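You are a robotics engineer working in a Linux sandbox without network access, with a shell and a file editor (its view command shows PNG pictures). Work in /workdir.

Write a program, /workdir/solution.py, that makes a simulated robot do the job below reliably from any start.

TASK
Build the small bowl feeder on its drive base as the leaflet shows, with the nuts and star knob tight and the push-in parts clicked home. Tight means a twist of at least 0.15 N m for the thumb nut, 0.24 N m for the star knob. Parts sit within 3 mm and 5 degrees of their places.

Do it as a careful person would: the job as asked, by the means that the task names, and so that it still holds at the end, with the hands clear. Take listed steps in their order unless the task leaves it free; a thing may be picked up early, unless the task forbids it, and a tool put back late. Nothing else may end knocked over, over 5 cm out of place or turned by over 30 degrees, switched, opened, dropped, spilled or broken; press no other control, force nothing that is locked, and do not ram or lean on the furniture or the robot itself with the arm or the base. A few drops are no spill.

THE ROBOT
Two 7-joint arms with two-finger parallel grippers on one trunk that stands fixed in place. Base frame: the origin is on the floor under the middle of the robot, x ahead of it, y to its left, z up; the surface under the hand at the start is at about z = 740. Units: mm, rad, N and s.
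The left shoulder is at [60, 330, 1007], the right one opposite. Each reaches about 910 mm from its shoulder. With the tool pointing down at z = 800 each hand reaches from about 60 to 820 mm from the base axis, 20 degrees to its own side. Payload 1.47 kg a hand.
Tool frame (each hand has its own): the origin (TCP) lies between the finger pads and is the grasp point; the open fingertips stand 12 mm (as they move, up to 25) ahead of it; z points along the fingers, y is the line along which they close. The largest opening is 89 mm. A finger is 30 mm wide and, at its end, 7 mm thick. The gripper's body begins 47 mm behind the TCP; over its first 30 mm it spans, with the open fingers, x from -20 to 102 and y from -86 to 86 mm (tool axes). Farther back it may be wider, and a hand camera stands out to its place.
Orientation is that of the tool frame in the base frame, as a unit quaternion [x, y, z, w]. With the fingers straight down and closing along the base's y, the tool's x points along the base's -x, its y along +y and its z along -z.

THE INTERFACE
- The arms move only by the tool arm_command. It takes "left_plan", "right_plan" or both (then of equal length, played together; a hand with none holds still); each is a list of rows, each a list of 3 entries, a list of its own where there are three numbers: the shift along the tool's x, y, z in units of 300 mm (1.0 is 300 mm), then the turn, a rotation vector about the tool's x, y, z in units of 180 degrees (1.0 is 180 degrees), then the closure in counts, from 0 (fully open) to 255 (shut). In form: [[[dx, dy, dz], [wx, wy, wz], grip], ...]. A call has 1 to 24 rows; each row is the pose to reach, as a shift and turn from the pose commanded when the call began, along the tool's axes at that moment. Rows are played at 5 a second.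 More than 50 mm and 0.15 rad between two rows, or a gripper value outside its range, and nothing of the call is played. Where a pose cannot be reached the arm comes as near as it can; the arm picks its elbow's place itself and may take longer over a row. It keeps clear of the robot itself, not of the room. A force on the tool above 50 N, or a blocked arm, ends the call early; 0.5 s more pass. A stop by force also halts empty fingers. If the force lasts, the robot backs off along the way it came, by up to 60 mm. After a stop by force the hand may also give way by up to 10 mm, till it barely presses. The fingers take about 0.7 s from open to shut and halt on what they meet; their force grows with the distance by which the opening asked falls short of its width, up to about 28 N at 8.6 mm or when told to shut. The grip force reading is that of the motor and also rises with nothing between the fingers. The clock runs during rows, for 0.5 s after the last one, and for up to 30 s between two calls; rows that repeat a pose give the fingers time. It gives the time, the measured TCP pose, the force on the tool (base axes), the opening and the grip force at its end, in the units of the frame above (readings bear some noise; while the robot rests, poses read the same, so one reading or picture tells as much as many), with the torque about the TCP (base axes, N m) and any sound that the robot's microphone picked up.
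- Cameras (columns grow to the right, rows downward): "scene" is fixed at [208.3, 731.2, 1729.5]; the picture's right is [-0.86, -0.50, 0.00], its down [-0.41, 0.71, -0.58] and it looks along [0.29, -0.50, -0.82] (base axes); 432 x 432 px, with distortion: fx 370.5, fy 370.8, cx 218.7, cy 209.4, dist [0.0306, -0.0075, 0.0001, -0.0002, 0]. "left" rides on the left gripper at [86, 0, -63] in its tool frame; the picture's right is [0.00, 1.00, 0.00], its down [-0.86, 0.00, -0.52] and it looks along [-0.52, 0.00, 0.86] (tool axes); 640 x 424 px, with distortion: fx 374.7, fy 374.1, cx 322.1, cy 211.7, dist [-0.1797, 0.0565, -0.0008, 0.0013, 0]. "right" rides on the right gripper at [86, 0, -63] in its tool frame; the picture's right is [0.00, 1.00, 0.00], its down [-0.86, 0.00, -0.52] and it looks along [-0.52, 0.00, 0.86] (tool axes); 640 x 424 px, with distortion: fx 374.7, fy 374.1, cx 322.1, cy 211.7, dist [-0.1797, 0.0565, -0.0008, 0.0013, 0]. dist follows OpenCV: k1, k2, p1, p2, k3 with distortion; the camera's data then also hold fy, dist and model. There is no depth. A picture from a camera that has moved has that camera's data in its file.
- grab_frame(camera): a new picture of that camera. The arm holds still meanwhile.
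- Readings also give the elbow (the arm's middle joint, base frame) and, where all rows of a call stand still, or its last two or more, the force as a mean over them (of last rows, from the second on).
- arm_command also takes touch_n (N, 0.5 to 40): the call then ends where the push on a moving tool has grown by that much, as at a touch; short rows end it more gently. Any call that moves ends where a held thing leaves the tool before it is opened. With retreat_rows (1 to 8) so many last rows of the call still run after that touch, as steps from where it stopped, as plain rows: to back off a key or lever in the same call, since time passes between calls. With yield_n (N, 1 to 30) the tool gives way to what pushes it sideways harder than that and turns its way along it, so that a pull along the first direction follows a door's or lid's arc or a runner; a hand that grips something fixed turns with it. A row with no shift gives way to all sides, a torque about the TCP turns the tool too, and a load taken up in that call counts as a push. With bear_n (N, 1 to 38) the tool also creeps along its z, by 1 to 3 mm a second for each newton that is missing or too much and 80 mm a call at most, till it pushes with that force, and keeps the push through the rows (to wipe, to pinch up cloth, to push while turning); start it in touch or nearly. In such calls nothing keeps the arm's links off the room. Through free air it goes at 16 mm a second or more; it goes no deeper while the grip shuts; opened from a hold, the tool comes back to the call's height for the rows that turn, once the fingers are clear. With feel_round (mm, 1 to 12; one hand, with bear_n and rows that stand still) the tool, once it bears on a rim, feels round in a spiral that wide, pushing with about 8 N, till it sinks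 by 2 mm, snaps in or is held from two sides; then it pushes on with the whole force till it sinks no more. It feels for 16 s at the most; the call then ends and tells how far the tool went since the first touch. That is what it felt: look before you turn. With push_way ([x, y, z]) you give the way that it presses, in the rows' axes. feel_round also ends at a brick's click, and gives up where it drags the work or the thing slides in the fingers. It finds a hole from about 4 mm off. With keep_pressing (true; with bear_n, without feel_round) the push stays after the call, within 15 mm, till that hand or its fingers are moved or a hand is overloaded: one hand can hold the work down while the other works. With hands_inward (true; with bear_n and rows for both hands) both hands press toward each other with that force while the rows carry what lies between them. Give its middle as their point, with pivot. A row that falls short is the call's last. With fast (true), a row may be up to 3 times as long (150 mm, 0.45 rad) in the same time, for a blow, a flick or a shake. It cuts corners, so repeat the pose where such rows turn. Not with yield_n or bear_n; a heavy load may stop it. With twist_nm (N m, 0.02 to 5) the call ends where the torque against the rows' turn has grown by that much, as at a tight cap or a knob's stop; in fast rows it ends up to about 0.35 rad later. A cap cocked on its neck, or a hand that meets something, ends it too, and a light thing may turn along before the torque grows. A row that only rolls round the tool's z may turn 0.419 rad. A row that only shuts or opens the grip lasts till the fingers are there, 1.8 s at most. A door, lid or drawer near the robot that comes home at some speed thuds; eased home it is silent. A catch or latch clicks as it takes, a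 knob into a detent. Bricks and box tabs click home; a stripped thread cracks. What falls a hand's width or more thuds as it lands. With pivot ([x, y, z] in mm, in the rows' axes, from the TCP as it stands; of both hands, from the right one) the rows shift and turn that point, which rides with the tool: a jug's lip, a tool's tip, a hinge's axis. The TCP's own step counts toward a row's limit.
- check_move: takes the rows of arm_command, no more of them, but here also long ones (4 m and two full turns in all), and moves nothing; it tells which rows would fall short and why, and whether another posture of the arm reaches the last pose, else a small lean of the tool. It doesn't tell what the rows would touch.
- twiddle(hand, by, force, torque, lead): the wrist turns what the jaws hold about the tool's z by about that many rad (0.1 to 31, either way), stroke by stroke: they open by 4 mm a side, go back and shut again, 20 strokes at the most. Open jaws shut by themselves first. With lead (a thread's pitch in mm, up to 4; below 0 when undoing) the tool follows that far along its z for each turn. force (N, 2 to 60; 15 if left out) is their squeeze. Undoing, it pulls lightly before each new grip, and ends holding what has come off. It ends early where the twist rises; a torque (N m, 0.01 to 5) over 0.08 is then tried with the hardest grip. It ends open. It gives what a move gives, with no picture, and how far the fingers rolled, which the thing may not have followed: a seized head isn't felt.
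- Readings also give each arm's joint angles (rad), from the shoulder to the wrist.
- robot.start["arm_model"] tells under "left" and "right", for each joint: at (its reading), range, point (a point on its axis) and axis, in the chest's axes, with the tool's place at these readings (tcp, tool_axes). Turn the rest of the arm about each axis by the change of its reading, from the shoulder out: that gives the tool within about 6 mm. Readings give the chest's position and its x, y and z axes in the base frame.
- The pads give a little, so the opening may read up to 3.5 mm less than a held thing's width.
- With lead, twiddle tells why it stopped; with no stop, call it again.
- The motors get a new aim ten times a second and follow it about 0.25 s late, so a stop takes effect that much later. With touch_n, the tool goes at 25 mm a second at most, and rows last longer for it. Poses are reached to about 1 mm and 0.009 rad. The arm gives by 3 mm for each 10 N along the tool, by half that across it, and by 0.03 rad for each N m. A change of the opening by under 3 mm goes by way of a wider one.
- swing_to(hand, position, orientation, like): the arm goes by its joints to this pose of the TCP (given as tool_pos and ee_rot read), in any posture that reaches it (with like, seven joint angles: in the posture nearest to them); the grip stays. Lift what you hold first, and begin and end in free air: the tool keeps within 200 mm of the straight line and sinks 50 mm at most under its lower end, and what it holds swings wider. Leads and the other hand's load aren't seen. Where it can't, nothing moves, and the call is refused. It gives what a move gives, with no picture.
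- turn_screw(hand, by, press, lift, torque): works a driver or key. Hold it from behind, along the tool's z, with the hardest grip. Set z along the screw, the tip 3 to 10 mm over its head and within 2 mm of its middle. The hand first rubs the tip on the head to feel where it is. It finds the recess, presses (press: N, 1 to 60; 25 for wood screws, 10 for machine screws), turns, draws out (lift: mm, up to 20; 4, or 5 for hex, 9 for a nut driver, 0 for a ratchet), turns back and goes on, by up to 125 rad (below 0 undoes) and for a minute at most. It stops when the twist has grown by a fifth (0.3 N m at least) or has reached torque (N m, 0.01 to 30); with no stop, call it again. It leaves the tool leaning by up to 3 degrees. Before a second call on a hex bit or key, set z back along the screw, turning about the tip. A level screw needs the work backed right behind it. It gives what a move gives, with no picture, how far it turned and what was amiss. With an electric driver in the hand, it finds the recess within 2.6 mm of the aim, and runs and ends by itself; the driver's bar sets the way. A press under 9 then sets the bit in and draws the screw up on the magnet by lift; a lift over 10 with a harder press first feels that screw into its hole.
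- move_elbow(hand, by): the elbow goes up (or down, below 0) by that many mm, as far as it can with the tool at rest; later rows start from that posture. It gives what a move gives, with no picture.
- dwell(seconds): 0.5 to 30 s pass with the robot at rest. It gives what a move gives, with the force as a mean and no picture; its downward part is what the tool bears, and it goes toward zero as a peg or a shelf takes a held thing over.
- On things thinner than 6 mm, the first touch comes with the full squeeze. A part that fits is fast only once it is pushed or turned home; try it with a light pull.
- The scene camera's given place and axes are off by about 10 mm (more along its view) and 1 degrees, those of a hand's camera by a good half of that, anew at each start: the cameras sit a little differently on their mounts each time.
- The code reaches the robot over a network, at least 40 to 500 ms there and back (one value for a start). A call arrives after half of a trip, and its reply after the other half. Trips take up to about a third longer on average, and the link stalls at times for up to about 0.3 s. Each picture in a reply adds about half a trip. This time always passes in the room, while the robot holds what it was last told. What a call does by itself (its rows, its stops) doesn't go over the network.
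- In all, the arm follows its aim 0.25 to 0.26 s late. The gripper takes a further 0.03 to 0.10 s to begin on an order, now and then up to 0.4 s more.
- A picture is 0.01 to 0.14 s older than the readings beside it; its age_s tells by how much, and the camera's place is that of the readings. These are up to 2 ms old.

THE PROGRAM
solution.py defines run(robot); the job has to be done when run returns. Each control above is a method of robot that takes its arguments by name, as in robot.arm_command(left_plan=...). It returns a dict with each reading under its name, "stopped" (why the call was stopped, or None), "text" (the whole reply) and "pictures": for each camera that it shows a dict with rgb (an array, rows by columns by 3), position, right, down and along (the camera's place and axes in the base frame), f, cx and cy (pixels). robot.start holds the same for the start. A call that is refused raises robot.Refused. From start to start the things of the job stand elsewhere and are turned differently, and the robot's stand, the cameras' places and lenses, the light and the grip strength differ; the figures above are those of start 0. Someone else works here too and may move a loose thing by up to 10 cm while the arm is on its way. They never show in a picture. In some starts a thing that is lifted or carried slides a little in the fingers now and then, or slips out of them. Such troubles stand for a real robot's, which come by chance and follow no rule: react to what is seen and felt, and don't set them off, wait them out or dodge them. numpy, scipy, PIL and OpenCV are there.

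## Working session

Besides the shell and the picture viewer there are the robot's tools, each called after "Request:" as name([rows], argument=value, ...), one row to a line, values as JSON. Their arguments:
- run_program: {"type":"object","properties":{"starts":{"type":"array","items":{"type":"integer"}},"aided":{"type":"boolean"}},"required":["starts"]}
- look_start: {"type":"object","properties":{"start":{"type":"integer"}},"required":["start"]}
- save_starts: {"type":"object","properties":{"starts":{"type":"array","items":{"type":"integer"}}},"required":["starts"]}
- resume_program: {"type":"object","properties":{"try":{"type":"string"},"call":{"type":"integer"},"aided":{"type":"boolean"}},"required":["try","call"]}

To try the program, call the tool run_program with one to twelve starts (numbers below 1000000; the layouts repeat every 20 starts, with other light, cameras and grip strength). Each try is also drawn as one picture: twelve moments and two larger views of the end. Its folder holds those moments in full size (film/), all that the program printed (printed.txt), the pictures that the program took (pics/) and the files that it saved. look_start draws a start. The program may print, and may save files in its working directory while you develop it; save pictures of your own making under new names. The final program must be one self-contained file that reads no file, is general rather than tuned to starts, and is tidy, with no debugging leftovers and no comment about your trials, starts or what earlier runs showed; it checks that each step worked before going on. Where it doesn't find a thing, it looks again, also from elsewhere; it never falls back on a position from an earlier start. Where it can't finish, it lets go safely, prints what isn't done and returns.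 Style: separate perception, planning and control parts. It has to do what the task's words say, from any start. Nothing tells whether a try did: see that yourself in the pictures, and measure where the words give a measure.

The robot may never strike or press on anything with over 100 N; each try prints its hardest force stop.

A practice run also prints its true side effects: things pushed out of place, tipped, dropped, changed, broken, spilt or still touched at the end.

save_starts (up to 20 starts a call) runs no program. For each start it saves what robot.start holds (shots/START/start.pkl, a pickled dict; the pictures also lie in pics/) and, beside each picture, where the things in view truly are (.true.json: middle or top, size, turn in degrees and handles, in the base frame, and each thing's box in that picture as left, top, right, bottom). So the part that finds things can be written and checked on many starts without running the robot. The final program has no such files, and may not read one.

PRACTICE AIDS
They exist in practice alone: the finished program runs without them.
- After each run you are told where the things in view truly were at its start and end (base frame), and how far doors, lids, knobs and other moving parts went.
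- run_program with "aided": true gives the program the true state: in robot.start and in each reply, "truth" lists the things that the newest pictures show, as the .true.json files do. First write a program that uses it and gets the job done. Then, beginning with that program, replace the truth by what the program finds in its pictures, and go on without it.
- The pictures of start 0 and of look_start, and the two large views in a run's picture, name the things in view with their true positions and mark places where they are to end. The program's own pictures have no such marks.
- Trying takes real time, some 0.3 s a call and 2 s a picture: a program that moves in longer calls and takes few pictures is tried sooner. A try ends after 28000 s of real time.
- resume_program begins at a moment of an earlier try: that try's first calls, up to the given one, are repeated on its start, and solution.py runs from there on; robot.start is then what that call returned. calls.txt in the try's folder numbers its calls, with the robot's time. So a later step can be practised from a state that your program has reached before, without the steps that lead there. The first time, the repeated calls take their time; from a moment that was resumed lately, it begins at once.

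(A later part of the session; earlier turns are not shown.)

```bash
cd /workdir && ls -la . src dev runs && wc -l src/*.py
```

```text
.:
total 152
drwxr-xr-x  9 agent agent   4096 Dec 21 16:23 .
drwxr-xr-x 22 root  root    4096 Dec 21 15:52 ..
drwxr-xr-x  2 agent agent   4096 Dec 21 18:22 dev
drwxr-xr-x  2 agent agent   4096 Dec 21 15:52 pics
drwxr-xr-x 27 agent agent   4096 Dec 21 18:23 runs
drwxr-xr-x 22 agent agent   4096 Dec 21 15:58 shots
-rw-r--r--  1 agent agent 110949 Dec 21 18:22 solution.py
drwxr-xr-x  2 agent agent   4096 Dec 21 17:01 src
drwxr-xr-x  3 agent agent   4096 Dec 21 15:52 start0
drwxr-xr-x  2 agent agent   4096 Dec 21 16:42 v

dev:
total 388
drwxr-xr-x 2 agent agent   4096 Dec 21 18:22 .
drwxr-xr-x 9 agent agent   4096 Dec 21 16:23 ..
-rw-r--r-- 1 agent agent   1910 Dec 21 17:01 all.py
-rw-r--r-- 1 agent agent   3128 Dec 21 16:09 ba.py
-rw-r--r-- 1 agent agent 232627 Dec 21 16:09 ba4.pkl
-rw-r--r-- 1 agent agent   1522 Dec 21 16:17 base.pkl
-rw-r--r-- 1 agent agent   1499 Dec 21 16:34 boot.py
-rw-r--r-- 1 agent agent    263 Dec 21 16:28 build.py
-rw-r--r-- 1 agent agent   3054 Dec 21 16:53 cal2.py
-rw-r--r-- 1 agent agent    952 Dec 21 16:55 cal3.py
-rw-r--r-- 1 agent agent   1161 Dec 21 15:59 cam.py
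-rw-r--r-- 1 agent agent   2556 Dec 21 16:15 data.py
-rw-r--r-- 1 agent agent    659 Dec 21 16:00 e1.py
-rw-r--r-- 1 agent agent    685 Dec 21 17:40 e10.py
-rw-r--r-- 1 agent agent    785 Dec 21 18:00 e11.py
-rw-r--r-- 1 agent agent   3035 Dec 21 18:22 e12.py
-rw-r--r-- 1 agent agent   2284 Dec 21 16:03 e2.py
-rw-r--r-- 1 agent agent   2358 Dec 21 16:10 e3.py
-rw-r--r-- 1 agent agent   2689 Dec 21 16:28 e4.py
-rw-r--r-- 1 agent agent    967 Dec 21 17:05 e5.py
-rw-r--r-- 1 agent agent   1505 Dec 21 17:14 e6.py
-rw-r--r-- 1 agent agent    869 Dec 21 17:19 e7.py
-rw-r--r-- 1 agent agent    659 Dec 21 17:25 e8.py
-rw-r--r-- 1 agent agent    437 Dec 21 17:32 e9.py
-rw-r--r-- 1 agent agent   4369 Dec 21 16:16 fitdims.py
-rw-r--r-- 1 agent agent    227 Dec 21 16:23 lib.py
-rw-r--r-- 1 agent agent   1769 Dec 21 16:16 m_base.py
-rw-r--r-- 1 agent agent   4008 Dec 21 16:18 m_parts.py
-rw-r--r-- 1 agent agent    513 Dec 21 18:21 mk.py
-rw-r--r-- 1 agent agent   1294 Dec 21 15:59 mot.py
-rw-r--r-- 1 agent agent   2124 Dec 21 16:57 off.py
-rw-r--r-- 1 agent agent    519 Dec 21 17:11 pics.py
-rw-r--r-- 1 agent agent    868 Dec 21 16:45 scene.py
-rw-r--r-- 1 agent agent   1670 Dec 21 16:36 stats.py
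-rw-r--r-- 1 agent agent    678 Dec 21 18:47 t.py
-rw-r--r-- 1 agent agent    469 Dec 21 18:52 t2.py
-rw-r--r-- 1 agent agent    196 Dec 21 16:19 x5.pkl
-rw-r--r-- 1 agent agent    934 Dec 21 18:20 xl.py
-rw-r--r-- 1 agent agent   7524 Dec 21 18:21 xlib.py

runs:
total 108
drwxr-xr-x 27 agent agent 4096 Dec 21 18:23 .
drwxr-xr-x  9 agent agent 4096 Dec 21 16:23 ..
drwxr-xr-x  4 agent agent 4096 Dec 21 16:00 002_start0
drwxr-xr-x  4 agent agent 4096 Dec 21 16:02 003_start0
drwxr-xr-x  4 agent agent 4096 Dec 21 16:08 004_start0
drwxr-xr-x  4 agent agent 4096 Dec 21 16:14 005_start9
drwxr-xr-x  4 agent agent 4096 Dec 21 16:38 006_start1
drwxr-xr-x  4 agent agent 4096 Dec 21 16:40 007_start0
drwxr-xr-x  4 agent agent 4096 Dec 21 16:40 007_start12
drwxr-xr-x  4 agent agent 4096 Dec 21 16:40 007_start2
drwxr-xr-x  4 agent agent 4096 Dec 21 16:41 007_start3
drwxr-xr-x  4 agent agent 4096 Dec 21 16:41 007_start5
drwxr-xr-x  4 agent agent 4096 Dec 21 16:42 007_start9
drwxr-xr-x  4 agent agent 4096 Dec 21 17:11 008_start1
drwxr-xr-x  4 agent agent 4096 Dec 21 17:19 009_start1
drwxr-xr-x  4 agent agent 4096 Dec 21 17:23 010_start1
drwxr-xr-x  4 agent agent 4096 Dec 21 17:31 011_start1
drwxr-xr-x  4 agent agent 4096 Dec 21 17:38 012_start1
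drwxr-xr-x  4 agent agent 4096 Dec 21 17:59 013_start1
drwxr-xr-x  4 agent agent 4096 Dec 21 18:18 014_start1
drwxr-xr-x  4 agent agent 4096 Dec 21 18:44 015_start0
drwxr-xr-x  4 agent agent 4096 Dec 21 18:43 015_start1
drwxr-xr-x  4 agent agent 4096 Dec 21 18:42 015_start12
drwxr-xr-x  4 agent agent 4096 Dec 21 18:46 015_start2
drwxr-xr-x  4 agent agent 4096 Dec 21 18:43 015_start3
drwxr-xr-x  4 agent agent 4096 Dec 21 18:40 015_start5
drwxr-xr-x  4 agent agent 4096 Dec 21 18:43 015_start9

src:
total 72
drwxr-xr-x 2 agent agent 4096 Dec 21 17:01 .
drwxr-xr-x 9 agent agent 4096 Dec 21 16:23 ..
-rw-r--r-- 1 agent agent 1843 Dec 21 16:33 00_head.py
-rw-r--r-- 1 agent agent 4806 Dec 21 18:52 10_solids.py
-rw-r--r-- 1 agent agent 5963 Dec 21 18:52 20_kit.py
-rw-r--r-- 1 agent agent 1190 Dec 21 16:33 25_gripper.py
-rw-r--r-- 1 agent agent 6390 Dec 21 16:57 30_views.py
-rw-r--r-- 1 agent agent 7920 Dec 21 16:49 35_edges.py
-rw-r--r-- 1 agent agent 7365 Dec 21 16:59 40_search.py
-rw-r--r-- 1 agent agent 3115 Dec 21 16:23 50_kinematics.py
-rw-r--r-- 1 agent agent 4494 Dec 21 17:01 55_clearance.py
-rw-r--r-- 1 agent agent 3498 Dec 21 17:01 70_hand.py
   71 src/00_head.py
   99 src/10_solids.py
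  103 src/20_kit.py
   24 src/25_gripper.py
  136 src/30_views.py
  142 src/35_edges.py
  121 src/40_search.py
   68 src/50_kinematics.py
   94 src/55_clearance.py
   91 src/70_hand.py
  949 total
```

```bash
cd /workdir && cat src/00_head.py src/10_solids.py src/20_kit.py src/25_gripper.py
```

```text
"""Builds the small bowl feeder on its drive base.

The file has five parts: the shapes of the kit, perception (finding those shapes in
the hand cameras' pictures), planning (reach and clearance), control (moving, gripping,
fitting, screwing) and the job itself. Lengths are in mm, angles in rad, forces in N,
and poses are 4 x 4 matrices in the robot's base frame.
"""
import itertools
from dataclasses import dataclass, field, replace
from functools import cached_property

import cv2
import numpy as np
from scipy.spatial.transform import Rotation

PI = np.pi
TABLE_Z = 740.0
UP = np.array([0.0, 0.0, 1.0])


def pose(position=(0, 0, 0), turn=(0, 0, 0)):
    """A pose from a position and a rotation vector."""
    result = np.eye(4)
    result[:3, :3] = cv2.Rodrigues(np.asarray(turn, float))[0]
    result[:3, 3] = position
    return result


def upright(x=0.0, y=0.0, z=0.0, yaw=0.0):
    c, s = np.cos(yaw), np.sin(yaw)
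    return np.array([[c, -s, 0, x], [s, c, 0, y], [0, 0, 1, z], [0, 0, 0, 1.0]])


def inverse(frame):
    result = np.eye(4)
    result[:3, :3] = frame[:3, :3].T
    result[:3, 3] = -frame[:3, 3] @ frame[:3, :3]
    return result


def place(frame, points):
    """Points given in a frame, as seen from outside it."""
    return np.asarray(points, float) @ frame[:3, :3].T + frame[:3, 3]


def shifted(frame, by):
    result = frame.copy()
    result[:3, 3] += by
    return result


def rotation_vector(frame):
    return Rotation.from_matrix(frame[:3, :3]).as_rotvec()


def yaw_of(frame):
    return np.arctan2(frame[1, 0], frame[0, 0])


def wrap(angle, period=2 * PI):
    return (angle + period / 2) % period - period / 2


def unit(vectors):
    return vectors / np.maximum(np.linalg.norm(vectors, axis=-1, keepdims=True), 1e-9)


def distance(a, b):
    return float(np.linalg.norm(a[:3, 3] - b[:3, 3]))


# ======================================================================================
# Shapes
# ======================================================================================

def circle(radius, z, x=0.0, y=0.0, sides=24, start=0.0):
    angle = start + np.arange(sides) * 2 * PI / sides
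    return np.c_[x + radius * np.cos(angle), y + radius * np.sin(angle), np.full(sides, z)]


def oblong(length, width, z, x=0.0, y=0.0):
    return np.array([[1, 1, 0], [-1, 1, 0], [-1, -1, 0], [1, -1, 0]]) * [length / 2, width / 2, 0] + [x, y, z]


class Solid:
    """A convex body between two level outlines, with the rims of any holes in its ends."""
    closed = True

    def __init__(self, foot, head, colour, smooth=False, holes=()):
        self.foot, self.head, self.colour, self.smooth, self.holes = foot, head, colour, smooth, holes
        sides = unit(np.cross(np.roll(foot, -1, 0) - foot, head - foot))
        self.normals = np.vstack([sides, UP, -UP])
        self.offsets = (self.normals * np.vstack([foot, head[:1], foot[:1]])).sum(1)

    def moved(self, frame):
        return Solid(place(frame, self.foot), place(frame, self.head), self.colour, self.smooth,
                     [place(frame, hole) for hole in self.holes])

    def edges(self):
        """Rows of: start, end, and the normals of the two faces where only an outline shows."""
        rows = [np.c_[ring, np.roll(ring, -1, 0), np.zeros((len(ring), 6))]
                for ring in (self.foot, self.head, *self.holes)]
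        sides = self.normals[:-2] * self.smooth
        return np.vstack(rows + [np.c_[self.foot, self.head, sides, np.roll(sides, 1, 0)]])

    def faces(self):
        """For each face: its corners, its outward normal and its colour."""
        sides = np.stack([self.foot, np.roll(self.foot, -1, 0), np.roll(self.head, -1, 0), self.head], 1)
        if not self.closed:
            return [(side, 0 * UP, self.colour) for side in sides]
        return ([(face, normal, self.colour) for face, normal in zip([*sides, self.head, self.foot], self.normals)]
                + [(hole, UP if hole[0, 2] > self.foot[0, 2] else -UP, "hole") for hole in self.holes])

    def hides(self, points, eye):
        """Whether the body lies between each point and the eye."""
        outside = points @ self.normals.T - self.offsets + 0.25
        growth = (eye - points) @ self.normals.T
        crossing = -outside / np.where(np.abs(growth) < 1e-9, 1e-9, growth)
        enters = np.where(growth < 0, crossing, 0).max(1)
        leaves = np.where(growth >= 0, crossing, 1).min(1)
        return enters < leaves

    def skin(self, spacing):
        """Points spread over the sides and the top."""
        def steps(a, b):
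            return int(np.linalg.norm(a - b, axis=-1).max() / spacing) + 2
        rings = np.stack([self.foot, self.head])
        after = np.roll(rings, -1, 1)
        foot, head = np.hstack(np.linspace(rings, after, steps(rings, after) - 1, endpoint=False))
        inner = np.broadcast_to(head.mean(0), head.shape) if self.closed else head
        points = np.vstack([*np.linspace(foot, head, steps(foot, head)), *np.linspace(head, inner, steps(head, inner))])
        return points[np.unique(np.round(points / (0.7 * spacing)), axis=0, return_index=True)[1]]


class Wall(Solid):
    """The thin side of an open vessel, seen from above."""
    closed = False

    def hides(self, points, eye):
        inner, z = np.hypot(*self.holes[0][0, :2]), self.head[0, 2]
        at_rim = points + (eye - points) * ((z - points[:, 2]) / (eye[2] - points[:, 2]))[:, None]
        return super().hides(points, eye) & (np.hypot(*at_rim[:, :2].T) > inner)


class Lobed(Solid):
    """A body with a wavy outline, which hides what its round core hides."""

    def hides(self, points, eye):
        (r0, z0), (r1, z1) = ((np.hypot(*ring[:, :2].T).min(), ring[0, 2]) for ring in (self.foot, self.head))
        return drum(r0, z0, z1, self.colour, top=r1).hides(points, eye)


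def block(length, width, z0, z1, colour, x=0.0, y=0.0, holes=()):
    return Solid(oblong(length, width, z0, x, y), oblong(length, width, z1, x, y), colour, holes=holes)


def drum(radius, z0, z1, colour, x=0.0, y=0.0, top=None, bore=None, foot_bore=None, sides=24):
    holes = [circle(size, z, x, y, sides) for size, z in ((bore, z1), (foot_bore, z0)) if size]
    return Solid(circle(radius, z0, x, y, sides), circle(top or radius, z1, x, y, sides), colour, True, holes)


def socket(length, width, wall, z0, z1, colour, x=0.0, y=0.0):
    """Four walls round a pocket of the given size."""
    return block(length + 2 * wall, width + 2 * wall, z0, z1, colour, x, y, [oblong(length, width, z1, x, y)])


def thrice(*solids):
    return [solid.moved(upright(yaw=k * 2 * PI / 3)) for k in range(3) for solid in solids]


@dataclass(eq=False)
class Shape:
    """A kind of thing. Its frame has the origin under its axis, on the face that it stands on."""
    name: str
    solids: list
    key: str                # the colour by which it is first noticed
    fold: int = 1           # how many turns about z look the same; 0 for a round thing

    def __post_init__(self):
        self.edges = np.vstack([solid.edges() for solid in self.solids])
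        self.corners = np.vstack([ring for solid in self.solids for ring in (solid.foot, solid.head)])
        self.radius = np.hypot(*self.corners[:, :2].T).max()
        self.height = self.corners[:, 2].max()
        self.centre = (self.corners.min(0) + self.corners.max(0)) / 2
        self.extent = np.linalg.norm(self.corners - self.centre, axis=1).max()

    @cached_property
    def skin(self):
        return np.vstack([solid.skin(3.0 if self.radius < 100 else 5.0) for solid in self.solids])

    @cached_property
    def faces(self):
        """All faces' corners in one array, where each face begins in it, their normals and colours."""
        rings, normals, colours = zip(*(face for solid in self.solids for face in solid.faces()))
        return np.vstack(rings), np.cumsum([0, *map(len, rings)]), np.array(normals), colours


def lobes(radius, depth, z):
    ring = circle(1.0, z, sides=36)
    ring[:, :2] *= (radius + depth * np.cos(np.arange(36) * PI / 3))[:, None]
    return ring


BASE = Shape("drive base", [
    block(198.3, 293.5, 0, 11.8, "grey", -10.2, -57.4),
    drum(78, 11.8, 37.1, "blue", sides=64), drum(78, 37.1, 40.2, "blue", top=75, sides=64),
    *thrice(socket(23.05, 35.05, 3.7, 40.2, 52.9, "blue", 52)),
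    drum(10.9, 40.2, 112.5, "metal"), drum(10.9, 112.5, 114.5, "metal", top=8.7),
    block(139.4, 55.5, 11.8, 44.6, "cream", 14, -170),
    drum(2.9, 44.6, 58, "metal", -32, -170),
    drum(9.7, 44.6, 57, "dark", 13, -170, bore=6.3),
    socket(22.8, 28.8, 2.75, 44.6, 53.5, "dark", 58, -170),
    socket(14.75, 14.75, 3.75, 11.8, 43.9, "metal", 35, -105),
    *[drum(12.1, 11.8, 31.9, "metal", -91.6, y, bore=9.25) for y in (-85, -155)]], "blue")
RACK = Shape("rack", [block(36, 199, 0, 2, "grey"), block(35.7, 159.8, 2, 26.3, "wood")], "wood", 2)
LEAFLET = Shape("leaflet", [Solid(oblong(195, 420, 0), oblong(3, 420, 257, 51), "cream")], "cream")

KNOB = Shape("speed knob", [drum(11.6, 0, 15.8, "yellow", foot_bore=3.7), drum(11.6, 15.8, 17, "yellow", top=10.4)], "yellow", 0)
FUSE = Shape("fuse", [drum(5.5, 0, 13, "metal"), drum(8.2, 13, 27, "red")], "red", 0)
RELAY = Shape("relay", [block(21.4, 27.3, 0, 7, "dark"), block(21.4, 27.3, 7, 35.5, "blue")], "blue", 2)
COIL = Shape("magnet coil", [drum(24, 0, 2.2, "metal", foot_bore=11.8, sides=32), drum(21.8, 2.2, 53.4, "orange", sides=32),
                             drum(24, 53.4, 55.6, "metal", bore=11.8, sides=32)], "orange", 0)
SPRING = Shape("spring pack", [
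    block(33.1, 21.5, 0, 22, "metal"), Solid(oblong(5.8, 19, 22, -6.7), oblong(5.8, 19, 62.5, 6.9), "blue"),
    block(21.7, 21.7, 62.5, 76, "metal", 7.1), drum(2.85, 76, 96.3, "metal", 7.1, sides=12)], "blue")
PLATE = Shape("armature plate", [
    *thrice(block(18, 20.7, 0, 7.9, "red", 37), drum(12.4, 0, 7.9, "red", 52.4, bore=4.05, foot_bore=4.05)),
    drum(30.9, 0, 7.9, "red", sides=32), drum(18.8, 7.9, 31.9, "red"),
    Solid(circle(11.4, 31.9, sides=6, start=0.134), circle(11.4, 39.8, sides=6, start=0.134), "metal"),
    drum(3.9, 39.8, 65.8, "metal", sides=12)], "red", 3)
NUT = Shape("thumb nut", [drum(6.6, 0, 4.4, "brass", foot_bore=3.6), drum(10.7, 4.4, 14.9, "brass", bore=3.6)], "brass", 0)
BOWL = Shape("feeder bowl", [
    drum(70, 0, 6, "green", sides=48),
    Solid(circle(20.9, 6), circle(20.9, 9.8), "grey", True, [circle(12.2, 9.8, sides=6, start=PI / 6)]),
    Wall(circle(79, 0, sides=64), circle(79.3, 45, sides=64), "any", True, [circle(77, 45, sides=64)]),
    block(52, 17.1, 45.4, 47.4, "yellow", 25.9, -75.6), block(52, 2, 47.4, 54, "yellow", 25.9, -83.1)], "green")
CONE = Shape("centre cone", [drum(26, 0, 7.5, "cream", foot_bore=4.6, sides=32),
                             drum(26, 7.5, 11.7, "cream", top=11.2, bore=4.6, sides=32)], "cream", 0)
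STAR = Shape("star knob", [
    drum(8.6, 0, 16.5, "brass", foot_bore=4.5), Lobed(lobes(17.2, 1.3, 16.5), lobes(17.6, 1.35, 26.8), "dark", True),
    Lobed(lobes(17.6, 1.35, 26.8), lobes(14.9, 1.2, 29.7), "dark", True)], "dark", 6)
PILLAR = Shape("rail pillar", [drum(8, 0, 165.8, "grey"), drum(3.85, 165.8, 177.6, "grey", sides=12)], "grey", 0)
RAIL = Shape("feed rail", [
    block(123.7, 37.9, 0, 8.4, "metal", 0, 7.1, [circle(4.75, z, x) for x in (-35, 35) for z in (0, 8.4)]),
    socket(15.2, 12.4, 2.55, 8.4, 16, "metal", 0, -1.4),
    *[block(123.7, 6.8, 8.4, 16.4, "grey", 0, y) for y in (10.55, 22.6)]], "grey")
SENSOR = Shape("rail sensor", [block(14.2, 11.3, 0, 30, "orange", holes=[circle(2.0, 30, sides=12)])], "orange", 2)
POST = Shape("square post", [block(13.4, 13.4, 0, 180, "dark")], "dark", 4)
SWITCH = Shape("level switch", [
    block(27.5, 27.5, 0, 22.5, "green", holes=[oblong(14.75, 14.75, 0)]), block(27.5, 27.5, 22.5, 44, "green"),
    block(50.5, 5.8, 36.2, 39.6, "grey", 39),
    block(2.4, 22.1, 1.2, 37.3, "metal", 65.4)], "green")

IN_RACK = [(POST, upright(0, -60, 4)), (PILLAR, upright(0, 0, 4)), (PILLAR, upright(0, 60, 4))]
FULL_RACK = Shape("rack", RACK.solids + [solid.moved(at) for shape, at in IN_RACK for solid in shape.solids], "wood")

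# The loose parts and their numbers, the most telling first.
LOOSE = {BOWL: 1, PLATE: 1, COIL: 1, SPRING: 3, SWITCH: 1, RELAY: 1, RAIL: 1, CONE: 1, STAR: 1, NUT: 3, KNOB: 1,
         SENSOR: 1, FUSE: 1}


@dataclass(eq=False)
class Thing:
    shape: Shape
    pose: np.ndarray
    score: float = 1.0      # how well the pictures bear it out
    fitted: bool = False    # whether it is part of the feeder or the bench

    @property
    def middle(self):
        return place(self.pose, self.shape.centre)


FULL_OPENING = 88.8
FINGER_HALF_WIDTH = 15.5


def fingertip(opening):
    """How far the fingertips stand ahead of the TCP; they swing on links."""
    return np.sqrt(55.0 ** 2 - (opening / 2 - 9.0) ** 2) - 30.3


def gripper_boxes(opening):
    """The hand as boxes in the tool's frame: x from, to, y from, to, z from, to; mirrored in y."""
    y, z, x = opening / 2, fingertip(opening), FINGER_HALF_WIDTH
    return np.array([
        [-x, x, y, y + 7, z - 11, z], [-x, x, y, y + 13.5, z - 42, z - 11], [-x, x, y - 2, y + 18, z - 55, z - 42],
        [-13, 13, y - 2, y + 30, z - 90, z - 50], [-13, 13, y - 2, y + 51, z - 100, z - 59],
        [-25, 25, -55, 55, -90, -47], [-33, 33, -56, 56, -120, -90], [-42, 42, -56, 56, -290, -120],
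        [-56, -28, -25, 25, -122, -85], [70, 114, -20, 20, -105, -58], [30, 90, -8, 8, -135, -90]])


def finger_shape(opening):
    """The two fingers, in the tool's frame."""
    return Shape("fingers", [block(x1 - x0, y1 - y0, z0, z1, "dark", (x0 + x1) / 2, side * (y0 + y1) / 2)
                             for x0, x1, y0, y1, z0, z1 in gripper_boxes(opening)[:3] + [-1, 1, 0, 3, 0, 1]
                             for side in (-1, 1)], "dark")
```

```bash
cd /workdir && cat src/30_views.py src/35_edges.py src/40_search.py
```

```text
# ======================================================================================
# Perception
# ======================================================================================

MOUNT = np.array([[0, -0.8554, -0.518, 86.1], [1, 0, 0, 0], [0, -0.518, 0.8554, -62.8], [0, 0, 0, 1.0]])

# Hue (degrees), saturation and brightness (0 to 1), each from and to.
COLOURS = {
    "table": (151, 194, 0.13, 0.58, 0.08, 2),
    "yellow": (37, 70, 0.29, 2, 0.12, 2),
    "brass": (34, 75, 0.13, 2, 0.06, 2),
    "orange": (13, 36, 0.45, 2, 0.08, 2),
    "red": (-20, 13, 0.30, 2, 0.10, 2),
    "blue": (200, 236, 0.34, 2, 0.06, 2),
    "green": (112, 151, 0.27, 2, 0.06, 2),
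    "cream": (25, 100, -1, 0.29, 0.36, 2),
    "wood": (27, 48, 0.17, 0.60, 0.14, 2),
    "dark": (-99, 399, -1, 0.30, -1, 0.42),
    "grey": (-99, 399, -1, 0.16, 0.18, 2),
    "metal": (-99, 399, -1, 0.25, -1, 2),
}
INKS = ["any", "hole", *COLOURS]


def classify(rgb, colours):
    """How well each pixel fits each of the colours, from 0 to 1."""
    def band(values, low, high, softness):
        return np.clip(np.minimum(values - low, high - values) / softness + 0.5, 0, 1)

    def fit(colour):
        h0, h1, s0, s1, b0, b1 = COLOURS[colour]
        hue_fit = np.maximum(band(hue, h0, h1, 6), band(saturation, -1, 0.04, 0.04))
        return hue_fit * band(saturation, s0, s1, 0.06) * band(brightness, b0, b1, 0.08)

    hue, saturation, brightness = cv2.split(cv2.cvtColor(rgb / 255, cv2.COLOR_RGB2HSV))
    hue = np.where(hue > 300, hue - 360, hue)
    table = fit("table")
    return [table if colour == "table" else fit(colour) * (1 - table) for colour in colours]


class Camera:
    """A hand's camera: how it really sits on its mount, and how its data differ from the arm's readings."""

    def __init__(self):
        self.offset, self.bias, self.count = np.eye(4), np.zeros(6), 0

    def compare(self, given, tool):
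        expected = tool @ MOUNT
        difference = np.r_[expected[:3, 3] - given[:3, 3], rotation_vector(expected @ inverse(given))]
        self.count += 1
        self.bias += (difference - self.bias) / self.count

    def unbiased(self, given):
        result = pose(turn=self.bias[3:]) @ given
        result[:3, 3] = given[:3, 3] + self.bias[:3]
        return result


class View:
    """A picture from a hand's camera, taken with the tool at rest at a pose."""

    def __init__(self, picture, camera, tool, opening):
        axes = np.transpose([picture["right"], picture["down"], picture["along"]])
        self.camera, self.given = camera, pose(picture["position"], Rotation.from_matrix(axes).as_rotvec())
        camera.compare(self.given, tool)
        self.fingers = Thing(finger_shape(opening), tool)
        self.focal = np.array([picture["f"], picture.get("fy", picture["f"])])
        self.centre = np.array([picture["cx"], picture["cy"]])
        self.distortion = picture.get("dist", [0.0] * 5)
        self.rgb = cv2.GaussianBlur(np.asarray(picture["rgb"], np.float32), (0, 0), 0.6)
        self.size = np.array(self.rgb.shape[1::-1])

    @property
    def frame(self):
        return self.camera.unbiased(self.given) @ self.camera.offset

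    @property
    def tool(self):
        return self.camera.unbiased(self.given) @ inverse(MOUNT)

    @property
    def eye(self):
        return self.frame[:3, 3]

    def project(self, points):
        local = place(inverse(self.frame), points)
        x, y = np.moveaxis(local[..., :2] / np.maximum(local[..., 2:], 1.0), -1, 0)
        k1, k2, p1, p2, k3 = self.distortion
        r2 = x * x + y * y
        scale = 1 + r2 * (k1 + r2 * (k2 + r2 * k3)) + 2 * (p1 * y + p2 * x)
        return np.stack([x * scale + p2 * r2, y * scale + p1 * r2], -1) * self.focal + self.centre

    def inside(self, pixels, margin=0.0):
        return ((pixels > margin) & (pixels < self.size - 1 - margin)).all(-1)


def paint(canvas, thing, eye, to_cells, ink=None):
    """Draws a thing's faces from far to near, each with the number of its colour."""
    corners, starts, normals, colours = thing.shape.faces
    sight = place(inverse(thing.pose), eye) - corners
    cells = np.round(16 * np.clip(to_cells(place(thing.pose, corners)), -2000, 2000)).astype(np.int32)
    depth = np.maximum.reduceat(np.linalg.norm(sight, axis=1), starts[:-1])
    facing = np.flatnonzero((normals * sight[starts[:-1]]).sum(1) >= 0)
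    for k in facing[np.argsort(-depth[facing])]:
        cv2.fillPoly(canvas, [cells[starts[k]:starts[k + 1]]], ink or 1 + INKS.index(colours[k]), shift=4)


class Chart:
    """A picture redrawn on a level grid round a point, with the things that are known left blank."""

    def __init__(self, view, centre, half_size, cell, known):
        self.view, self.eye, self.centre, self.cell = view, view.eye, centre, cell
        self.half = np.ceil(np.broadcast_to(half_size, 2) / cell).astype(int)
        x, y = np.meshgrid(*(np.arange(-half, half + 1) * cell for half in self.half))
        pixels = np.clip(view.project(centre + np.stack([x, y, 0 * x], -1)), -9, 9999).astype(np.float32)
        self.rgb = cv2.remap(view.rgb, pixels, None, cv2.INTER_LINEAR)
        covered = np.zeros(x.shape, np.uint8)
        for thing in [view.fingers, *known]:
            paint(covered, thing, self.eye, lambda points: self.cast(points) + self.half, 1)
        self.open = (view.inside(pixels) & (cv2.dilate(covered, None) == 0)).astype(np.float32)

    def cast(self, points):
        """Where points fall on the grid as seen from the eye, in cells from its centre."""
        rays = points - self.eye
        stretch = (self.eye[2] - self.centre[2]) / np.maximum(-rays[:, 2:], 10.0)
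        return (self.eye[:2] + rays[:, :2] * stretch - self.centre[:2]) / self.cell

    def evidence(self, shape):
        """For each of a shape's colours a grid: 1 where it shows, -1 where not, 0 where nothing is known."""
        colours = [*{solid.colour for solid in shape.solids} - {"any"}, "table"]
        fits = dict(zip(colours, classify(self.rgb, colours)))
        grids = {colour: 2 * fit - 1 for colour, fit in fits.items()}
        grids["around"] = fits["table"] - fits[shape.key]
        light = self.rgb[..., 0] + 10
        grids["hole"] = np.clip(6 * (1 - light / cv2.morphologyEx(light, cv2.MORPH_CLOSE, np.ones((15, 15)))) - 1, -1, 1)
        return {colour: grid * self.open for colour, grid in grids.items()}
def hidden(points, eye, thing):
    """Which of the points a thing hides from the eye."""
    sight, middle = unit(points - eye), thing.middle - eye
    near = np.linalg.norm(np.cross(sight, middle), axis=1) < thing.shape.extent + 1
    result = np.zeros(len(points), bool)
    if near.any():
        into = inverse(thing.pose)
        points, eye = place(into, points[near]), place(into, eye)
        result[near] = np.any([solid.hides(points, eye) for solid in thing.shape.solids], 0)
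    return result


def edge_points(thing, view, others):
    """Points a few pixels apart on the visible edges of a thing, and the edges' directions."""
    edges = thing.shape.edges
    sight = place(inverse(thing.pose), view.eye) - edges[:, :3]
    edges = edges[(edges[:, 6:9] * sight).sum(1) * (edges[:, 9:] * sight).sum(1) <= 0]
    starts, ends = place(thing.pose, edges[:, :3]), place(thing.pose, edges[:, 3:6])
    lengths = np.linalg.norm(view.project(starts) - view.project(ends), axis=1)
    counts = np.clip(np.round(lengths / 3), 1, 60).astype(int)
    which = np.repeat(np.arange(len(edges)), counts)
    part = (np.arange(len(which)) + 0.5 - (np.cumsum(counts) - counts)[which]) / counts[which]
    points = starts[which] + part[:, None] * (ends - starts)[which]
    keep = view.inside(view.project(points), 6)
    for cover in [thing, view.fingers, *others]:
        keep[keep] = ~hidden(points[keep], view.eye, cover)
    return points[keep], unit(ends - starts)[which[keep]], np.minimum(lengths / counts / 3, 1)[which[keep]]


def contrast_across(view, pixels, across, steps):
    """The picture's contrast across each expected edge, at so many pixels from it."""
    lines, along = pixels[:, None] + steps[:, None] * across[:, None], across[:, ::-1] * [1, -1]
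    change = sum(side * cv2.remap(view.rgb, (lines + (0.5 * side * across + k * along)[:, None]).astype(np.float32),
                                  None, cv2.INTER_CUBIC, borderMode=cv2.BORDER_REPLICATE)
                 for side in (-1, 1) for k in (-1, 0, 1))
    return np.linalg.norm(change, axis=2) / 3


def common_shift(view, pixels, across, lengths, reach):
    """The shift in the picture that puts most of the expected edges on real ones."""
    contrast = contrast_across(view, pixels, across, np.arange(-3 * reach, 3 * reach + 1) / 2)
    shifts = np.mgrid[-reach:reach + 1, -reach:reach + 1].reshape(2, -1).T
    hits = np.take_along_axis(contrast / (contrast + 25), np.round(2 * across @ shifts.T + 3 * reach).astype(int), 1)
    return shifts[(lengths @ hits * (1 - 0.05 * (shifts ** 2).sum(1) / reach ** 2)).argmax()]


def seek_edges(view, pixels, across, doubt):
    """How far off the picture's edges lie, across the expected ones, and how clear they are."""
    steps = np.arange(-1, 1.001, 1 / 12) * (max(2.0, 2.2 * doubt) + 0.5)
    contrast = contrast_across(view, pixels, across, steps)
    before, peak, after = contrast[:, :-2], contrast[:, 1:-1], contrast[:, 2:]
    merit = ((peak >= before) & (peak > after)) * peak / (peak + 30) * np.exp(-0.5 * (steps[1:-1] / doubt) ** 2)
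    best = np.arange(len(pixels)), merit.argmax(1)
    fine = np.clip(0.5 * (before - after)[best] / np.minimum((before - 2 * peak + after)[best], -1e-6), -1, 1)
    clarity = np.where(merit[best] > 0, peak[best] ** 2 / (peak[best] ** 2 + 15.0 ** 2), 0)
    return steps[1:-1][best[1]] + fine * (steps[1] - steps[0]), clarity


@dataclass
class EdgeMatch:
    """A thing's edges as measured in one picture."""
    view: View
    points: np.ndarray
    slopes: np.ndarray      # pixels across the edge for each mm that its point moves
    misses: np.ndarray
    clarity: np.ndarray
    lengths: np.ndarray     # the share of edge that each point stands for

    def influence(self, frame):
        """How the edges shift with a shift along, and a turn about, the axes of a frame."""
        return np.c_[self.slopes @ frame[:3, :3], np.cross(self.points - frame[:3, 3], self.slopes) @ frame[:3, :3]]


def match_edges(thing, views, others, doubt):
    """With a doubt of over 3 pixels, the edges are first sought all together."""
    matches = []
    for view in views:
        points, directions, lengths = edge_points(thing, view, others)
        if len(points) >= 8:
            pixels = view.project(points)
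            across = unit(view.project(points + 0.1 * directions) - pixels)[:, ::-1] * [-1, 1]
            slopes = ((view.project(points + 0.1 * np.eye(3)[:, None]) - pixels) * across).sum(2).T / 0.1
            shift = common_shift(view, pixels, across, lengths, doubt) if doubt > 3 else np.zeros(2)
            misses, clarity = seek_edges(view, pixels + shift, across, min(doubt, 2.5))
            matches.append(EdgeMatch(view, points, slopes, misses + across @ shift, clarity, lengths))
    return matches


def robust_step(influence, matches, doubt, leeway, so_far):
    """The change that best explains the edges' misses, held back by each value's leeway."""
    misses = np.concatenate([match.misses for match in matches])
    trust = np.concatenate([match.clarity * match.lengths for match in matches])
    stiffness, step = 1 / np.maximum(leeway, 1e-6) ** 2, np.zeros(len(leeway))
    for tolerance in np.geomspace(2 * doubt, 0.8 * min(doubt, 2.5), 6):
        weighted = influence.T * trust / (1 + ((misses - influence @ step) / tolerance) ** 2) ** 2
        step = np.linalg.solve(weighted @ influence + np.diag(stiffness), weighted @ misses - stiffness * so_far)
    return step


ON_TABLE = np.array([20, 20, 0, 0, 0, 0.3])
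MOUNT_LEEWAY = np.array([4, 4, 7, 0.012, 0.012, 0.012])


def refine(thing, views, others, leeway=ON_TABLE, pivot=None, doubts=(5, 2, 1.5, 1, 1)):
    """Moves a thing till its edges lie on those of the pictures.

    The leeway tells how far it may shift along and turn about the pivot's axes.
    The score is the share of its visible edges that the pictures show."""
    pivot = pose(thing.middle) if pivot is None else pivot
    thing, so_far = replace(thing, score=0.0), np.zeros(6)
    for doubt in doubts:
        matches = match_edges(thing, views, others, doubt)
        if not matches:
            return thing
        step = robust_step(np.vstack([match.influence(pivot) for match in matches]), matches, doubt, leeway, so_far)
        so_far += step
        thing.pose = pivot @ pose(step[:3], step[3:]) @ inverse(pivot) @ thing.pose
        pivot = shifted(pivot, pivot[:3, :3] @ step[:3])
    thing.score = (sum((match.lengths * match.clarity * np.exp(-(match.misses / 1.2) ** 2)).sum() for match in matches)
                   / sum(match.lengths.sum() for match in matches))
    return thing


def calibrate(things, views, others, doubts):
    """Corrects the places of things on the table together with how the cameras sit on their mounts."""
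    cameras = list(dict.fromkeys(view.camera for view in views))
    leeway = np.r_[np.tile(MOUNT_LEEWAY, len(cameras)), np.tile(ON_TABLE, len(things))]
    for doubt in doubts:
        matches, rows = [], []
        for k, thing in enumerate(things, len(cameras)):
            for match in match_edges(thing, views, [other for other in things + others if other is not thing], doubt):
                row = np.zeros((len(match.misses), len(leeway) // 6, 6))
                row[:, cameras.index(match.view.camera)] = -match.influence(match.view.frame)
                row[:, k] = match.influence(thing.pose)
                matches.append(match)
                rows.append(row.reshape(len(row), -1))
        so_far = np.r_[np.ravel([[c.offset[:3, 3], rotation_vector(c.offset)] for c in cameras]), np.zeros(6 * len(things))]
        steps = robust_step(np.vstack(rows), matches, doubt, leeway, so_far).reshape(-1, 2, 3)
        for camera, step in zip(cameras, steps):
            camera.offset = camera.offset @ pose(*step)
        for thing, step in zip(things, steps[len(cameras):]):
            thing.pose = thing.pose @ pose(*step)
def best_views(views, thing, count=4):
    """The pictures that show most of a thing, and from nearest."""
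    points = place(thing.pose, thing.shape.corners[::max(1, len(thing.shape.corners) // 24)])

    def merit(view):
        shown = view.inside(view.project(points), 4) & ~hidden(points, view.eye, view.fingers)
        return shown.mean() / np.linalg.norm(view.eye - thing.middle)
    return [view for view in sorted(views, key=merit, reverse=True)[:count] if merit(view) > 0]


def stencil(thing, chart, half):
    """For each colour, the weights of the cells that should show it; round the thing should be table."""
    canvas = np.zeros(2 * half[::-1] + 1, np.uint8)
    paint(canvas, thing, chart.eye, lambda points: chart.cast(points) + half)
    masks = {INKS[ink - 1]: canvas == ink for ink in np.unique(canvas) if ink > 1}
    masks["around"] = (cv2.dilate(canvas, None, iterations=3) > 0) & (canvas == 0)
    total = sum(np.sqrt(mask.sum()) for mask in masks.values())
    return {colour: (mask / np.sqrt(max(mask.sum(), 1)) / total).astype(np.float32) for colour, mask in masks.items()}


def match_colours(guess, views, known, reach, yaws):
    """The place within reach of a guess, and the turn, at which a thing's colours fit best."""
    shape = guess.shape
    centre = np.r_[guess.pose[:2, 3], guess.middle[2]]
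    turned = [Thing(shape, upright(*centre, yaw) @ shifted(guess.pose, -centre)) for yaw in yaws]
    corners = np.vstack([place(thing.pose, shape.corners) for thing in turned])
    cell = max(0.8, min(shape.radius, shape.extent) / 20)
    steps = int(np.ceil(reach / cell))
    agreement, weight = np.zeros((2, len(yaws), 2 * steps + 1, 2 * steps + 1))
    for view in best_views(views, guess):
        half = np.minimum(np.abs(Chart(view, centre, 0, cell, []).cast(corners)).max(0) + 5, 90).astype(int)
        chart = Chart(view, centre, (half + steps - 0.5) * cell, cell, known)
        evidence = chart.evidence(shape)
        sharpness = min(1.0, 350 / np.linalg.norm(view.eye - centre)) ** 2
        for k, thing in enumerate(turned):
            masks = stencil(thing, chart, half)
            agreement[k] += sharpness * sum(cv2.matchTemplate(evidence[c], masks[c], cv2.TM_CCORR) for c in masks)
            weight[k] += sharpness * cv2.matchTemplate(chart.open, sum(masks.values()), cv2.TM_CCORR)
    scores = agreement / (weight + 0.25)
    k, row, column = np.unravel_index(scores.argmax(), scores.shape)
    return Thing(shape, shifted(turned[k].pose, [(column - steps) * cell, (row - steps) * cell, 0]), scores.max())


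def patches(shape, rest, views, known, area):
    """Places where the pictures agree that a shape's key colour lies, the likeliest first."""
    keyed = place(rest, np.vstack([np.vstack([s.foot, s.head]) for s in shape.solids if s.colour == shape.key]))
    level = np.r_[area.mean(0), TABLE_Z + min(40.0, (keyed[:, 2].mean() + keyed[:, 2].max()) / 2)]
    cell, size = 3.0, min(np.ptp(keyed[:, :2], axis=0).min(), 120.0)
    charts = [Chart(view, level, np.ptp(area, axis=0) / 2, cell, known) for view in views]
    key, table = sum(np.array(classify(chart.rgb, [shape.key, "table"])) * chart.open for chart in charts)
    seen = sum(chart.open for chart in charts)

    def share(grid, spread, doubt):
        return cv2.GaussianBlur(grid, (0, 0), spread / cell) / (cv2.GaussianBlur(seen, (0, 0), spread / cell) + doubt)
    votes = share(key, max(2.4, size / 4), 0.7) * np.minimum(share(table, min(shape.radius, 70.0) + 30, 0.1) / 0.8, 1) ** 2
    span = 2 * int(0.7 * shape.radius / cell) + 3
    peaks = np.argwhere((votes == cv2.dilate(votes, np.ones((span, span)))) & (votes > 0.07))
    peaks = peaks[np.argsort(-votes[tuple(peaks.T)])]
    return level[:2] + (peaks[:, ::-1] - charts[0].half) * cell


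def overlap(a, b):
    """Whether two things would take up the same room."""
    small, large = sorted((a, b), key=lambda thing: thing.shape.extent)
    points = place(inverse(large.pose) @ small.pose, 0.7 * small.shape.skin[::3] + 0.3 * small.shape.centre)
    return np.any([(points @ solid.normals.T < solid.offsets).all(1) for solid in large.shape.solids], 0).mean() > 0.1


def identify(shape, rest, spot, views, known):
    """Fits a thing that rests in a given way to a spot of its colour. The score covers colours and edges."""
    standing = rest[2, 2] > 0.99
    turns = 1 if standing and shape.fold == 0 else 36 // (shape.fold if standing else 1)
    thing = Thing(shape, upright(*spot, TABLE_Z) @ rest)
    thing = match_colours(thing, views, known, 0.7 * shape.extent + 3, np.arange(turns) * PI / 18)
    if thing.score < 0.15:
        return thing
    thing = match_colours(thing, views, known, 0.15 * shape.extent + 2, np.radians([0, -3, 3, -6, 6][:turns]))
    fitted = refine(thing, best_views(views, thing, 5), known)
    return replace(fitted, score=(match_colours(fitted, views, known, 0, [0]).score + fitted.score) / 2)


def search(shape, count, views, known, area, rests=(np.eye(4),)):
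    """Up to so many things of a shape in an area (its lowest and highest x and y), the surest first."""
    candidates = []
    for rest in rests:
        for spot in patches(shape, rest, views, known, area)[:count + 4]:
            sure = [thing for thing in candidates if thing.score > 0.5]
            if len(sure) < count and all(np.hypot(*(thing.middle[:2] - spot)) > shape.radius for thing in sure):
                candidates.append(identify(shape, rest, spot, views, known))
    found = []
    for thing in sorted(candidates, key=lambda thing: -thing.score):
        if DEBUG: print('   cand', shape.name, thing.pose[:2, 3], round(thing.score, 2))
        if len(found) < count and thing.score > 0.3 and not any(overlap(thing, other) for other in known + found):
            found.append(thing)
    return found


def find_bench(views):
    """The area of the table and the leaflet on it, from where any picture shows bare table."""
    centre, cell = np.array([580.0, 0.0, TABLE_Z]), 4.0
    charts = [Chart(view, centre, (480, 800), cell, []) for view in views]
    votes = sum(classify(chart.rgb, ["table"])[0] * chart.open for chart in charts)
    bare = np.uint8(votes > 0.25 * sum(chart.open for chart in charts) + 0.1)
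    bare = cv2.morphologyEx(bare, cv2.MORPH_OPEN, None)
    count, labels, boxes, _ = cv2.connectedComponentsWithStats(bare)
    if count < 2:
        return None, None
    left, top, width, height, _ = boxes[1 + boxes[1:, 4].argmax()]
    area = centre[:2] + (np.array([[left, top], [left + width, top + height]]) - charts[0].half) * cell
    best, leaflet = 0.5, None
    for yaw in np.radians(np.arange(-90, 90, 2)):
        x, y = np.moveaxis(place(upright(yaw=-yaw), np.mgrid[:1, -64:65, -64:65][::-1, 0].transpose(1, 2, 0) * cell), 2, 0)[:2]
        inside = (abs(x) < 97) & (abs(y) < 210)
        front, sides = (abs(x + 105) < 8) & (abs(y) < 210), (abs(x + 37) < 60) & (abs(abs(y) - 218) < 8)
        weights = np.float32(front / front.sum() / 2 + sides / sides.sum() / 2 - 2 * inside / inside.sum())
        scores = cv2.filter2D(np.float32(bare), -1, weights, borderType=cv2.BORDER_CONSTANT)
        _, score, _, spot = cv2.minMaxLoc(scores)
        if score > best:
            best, leaflet = score, Thing(LEAFLET, upright(*(centre[:2] + (spot - charts[0].half) * cell), TABLE_Z, yaw), score)
    return area, leaflet
DEBUG=False
```

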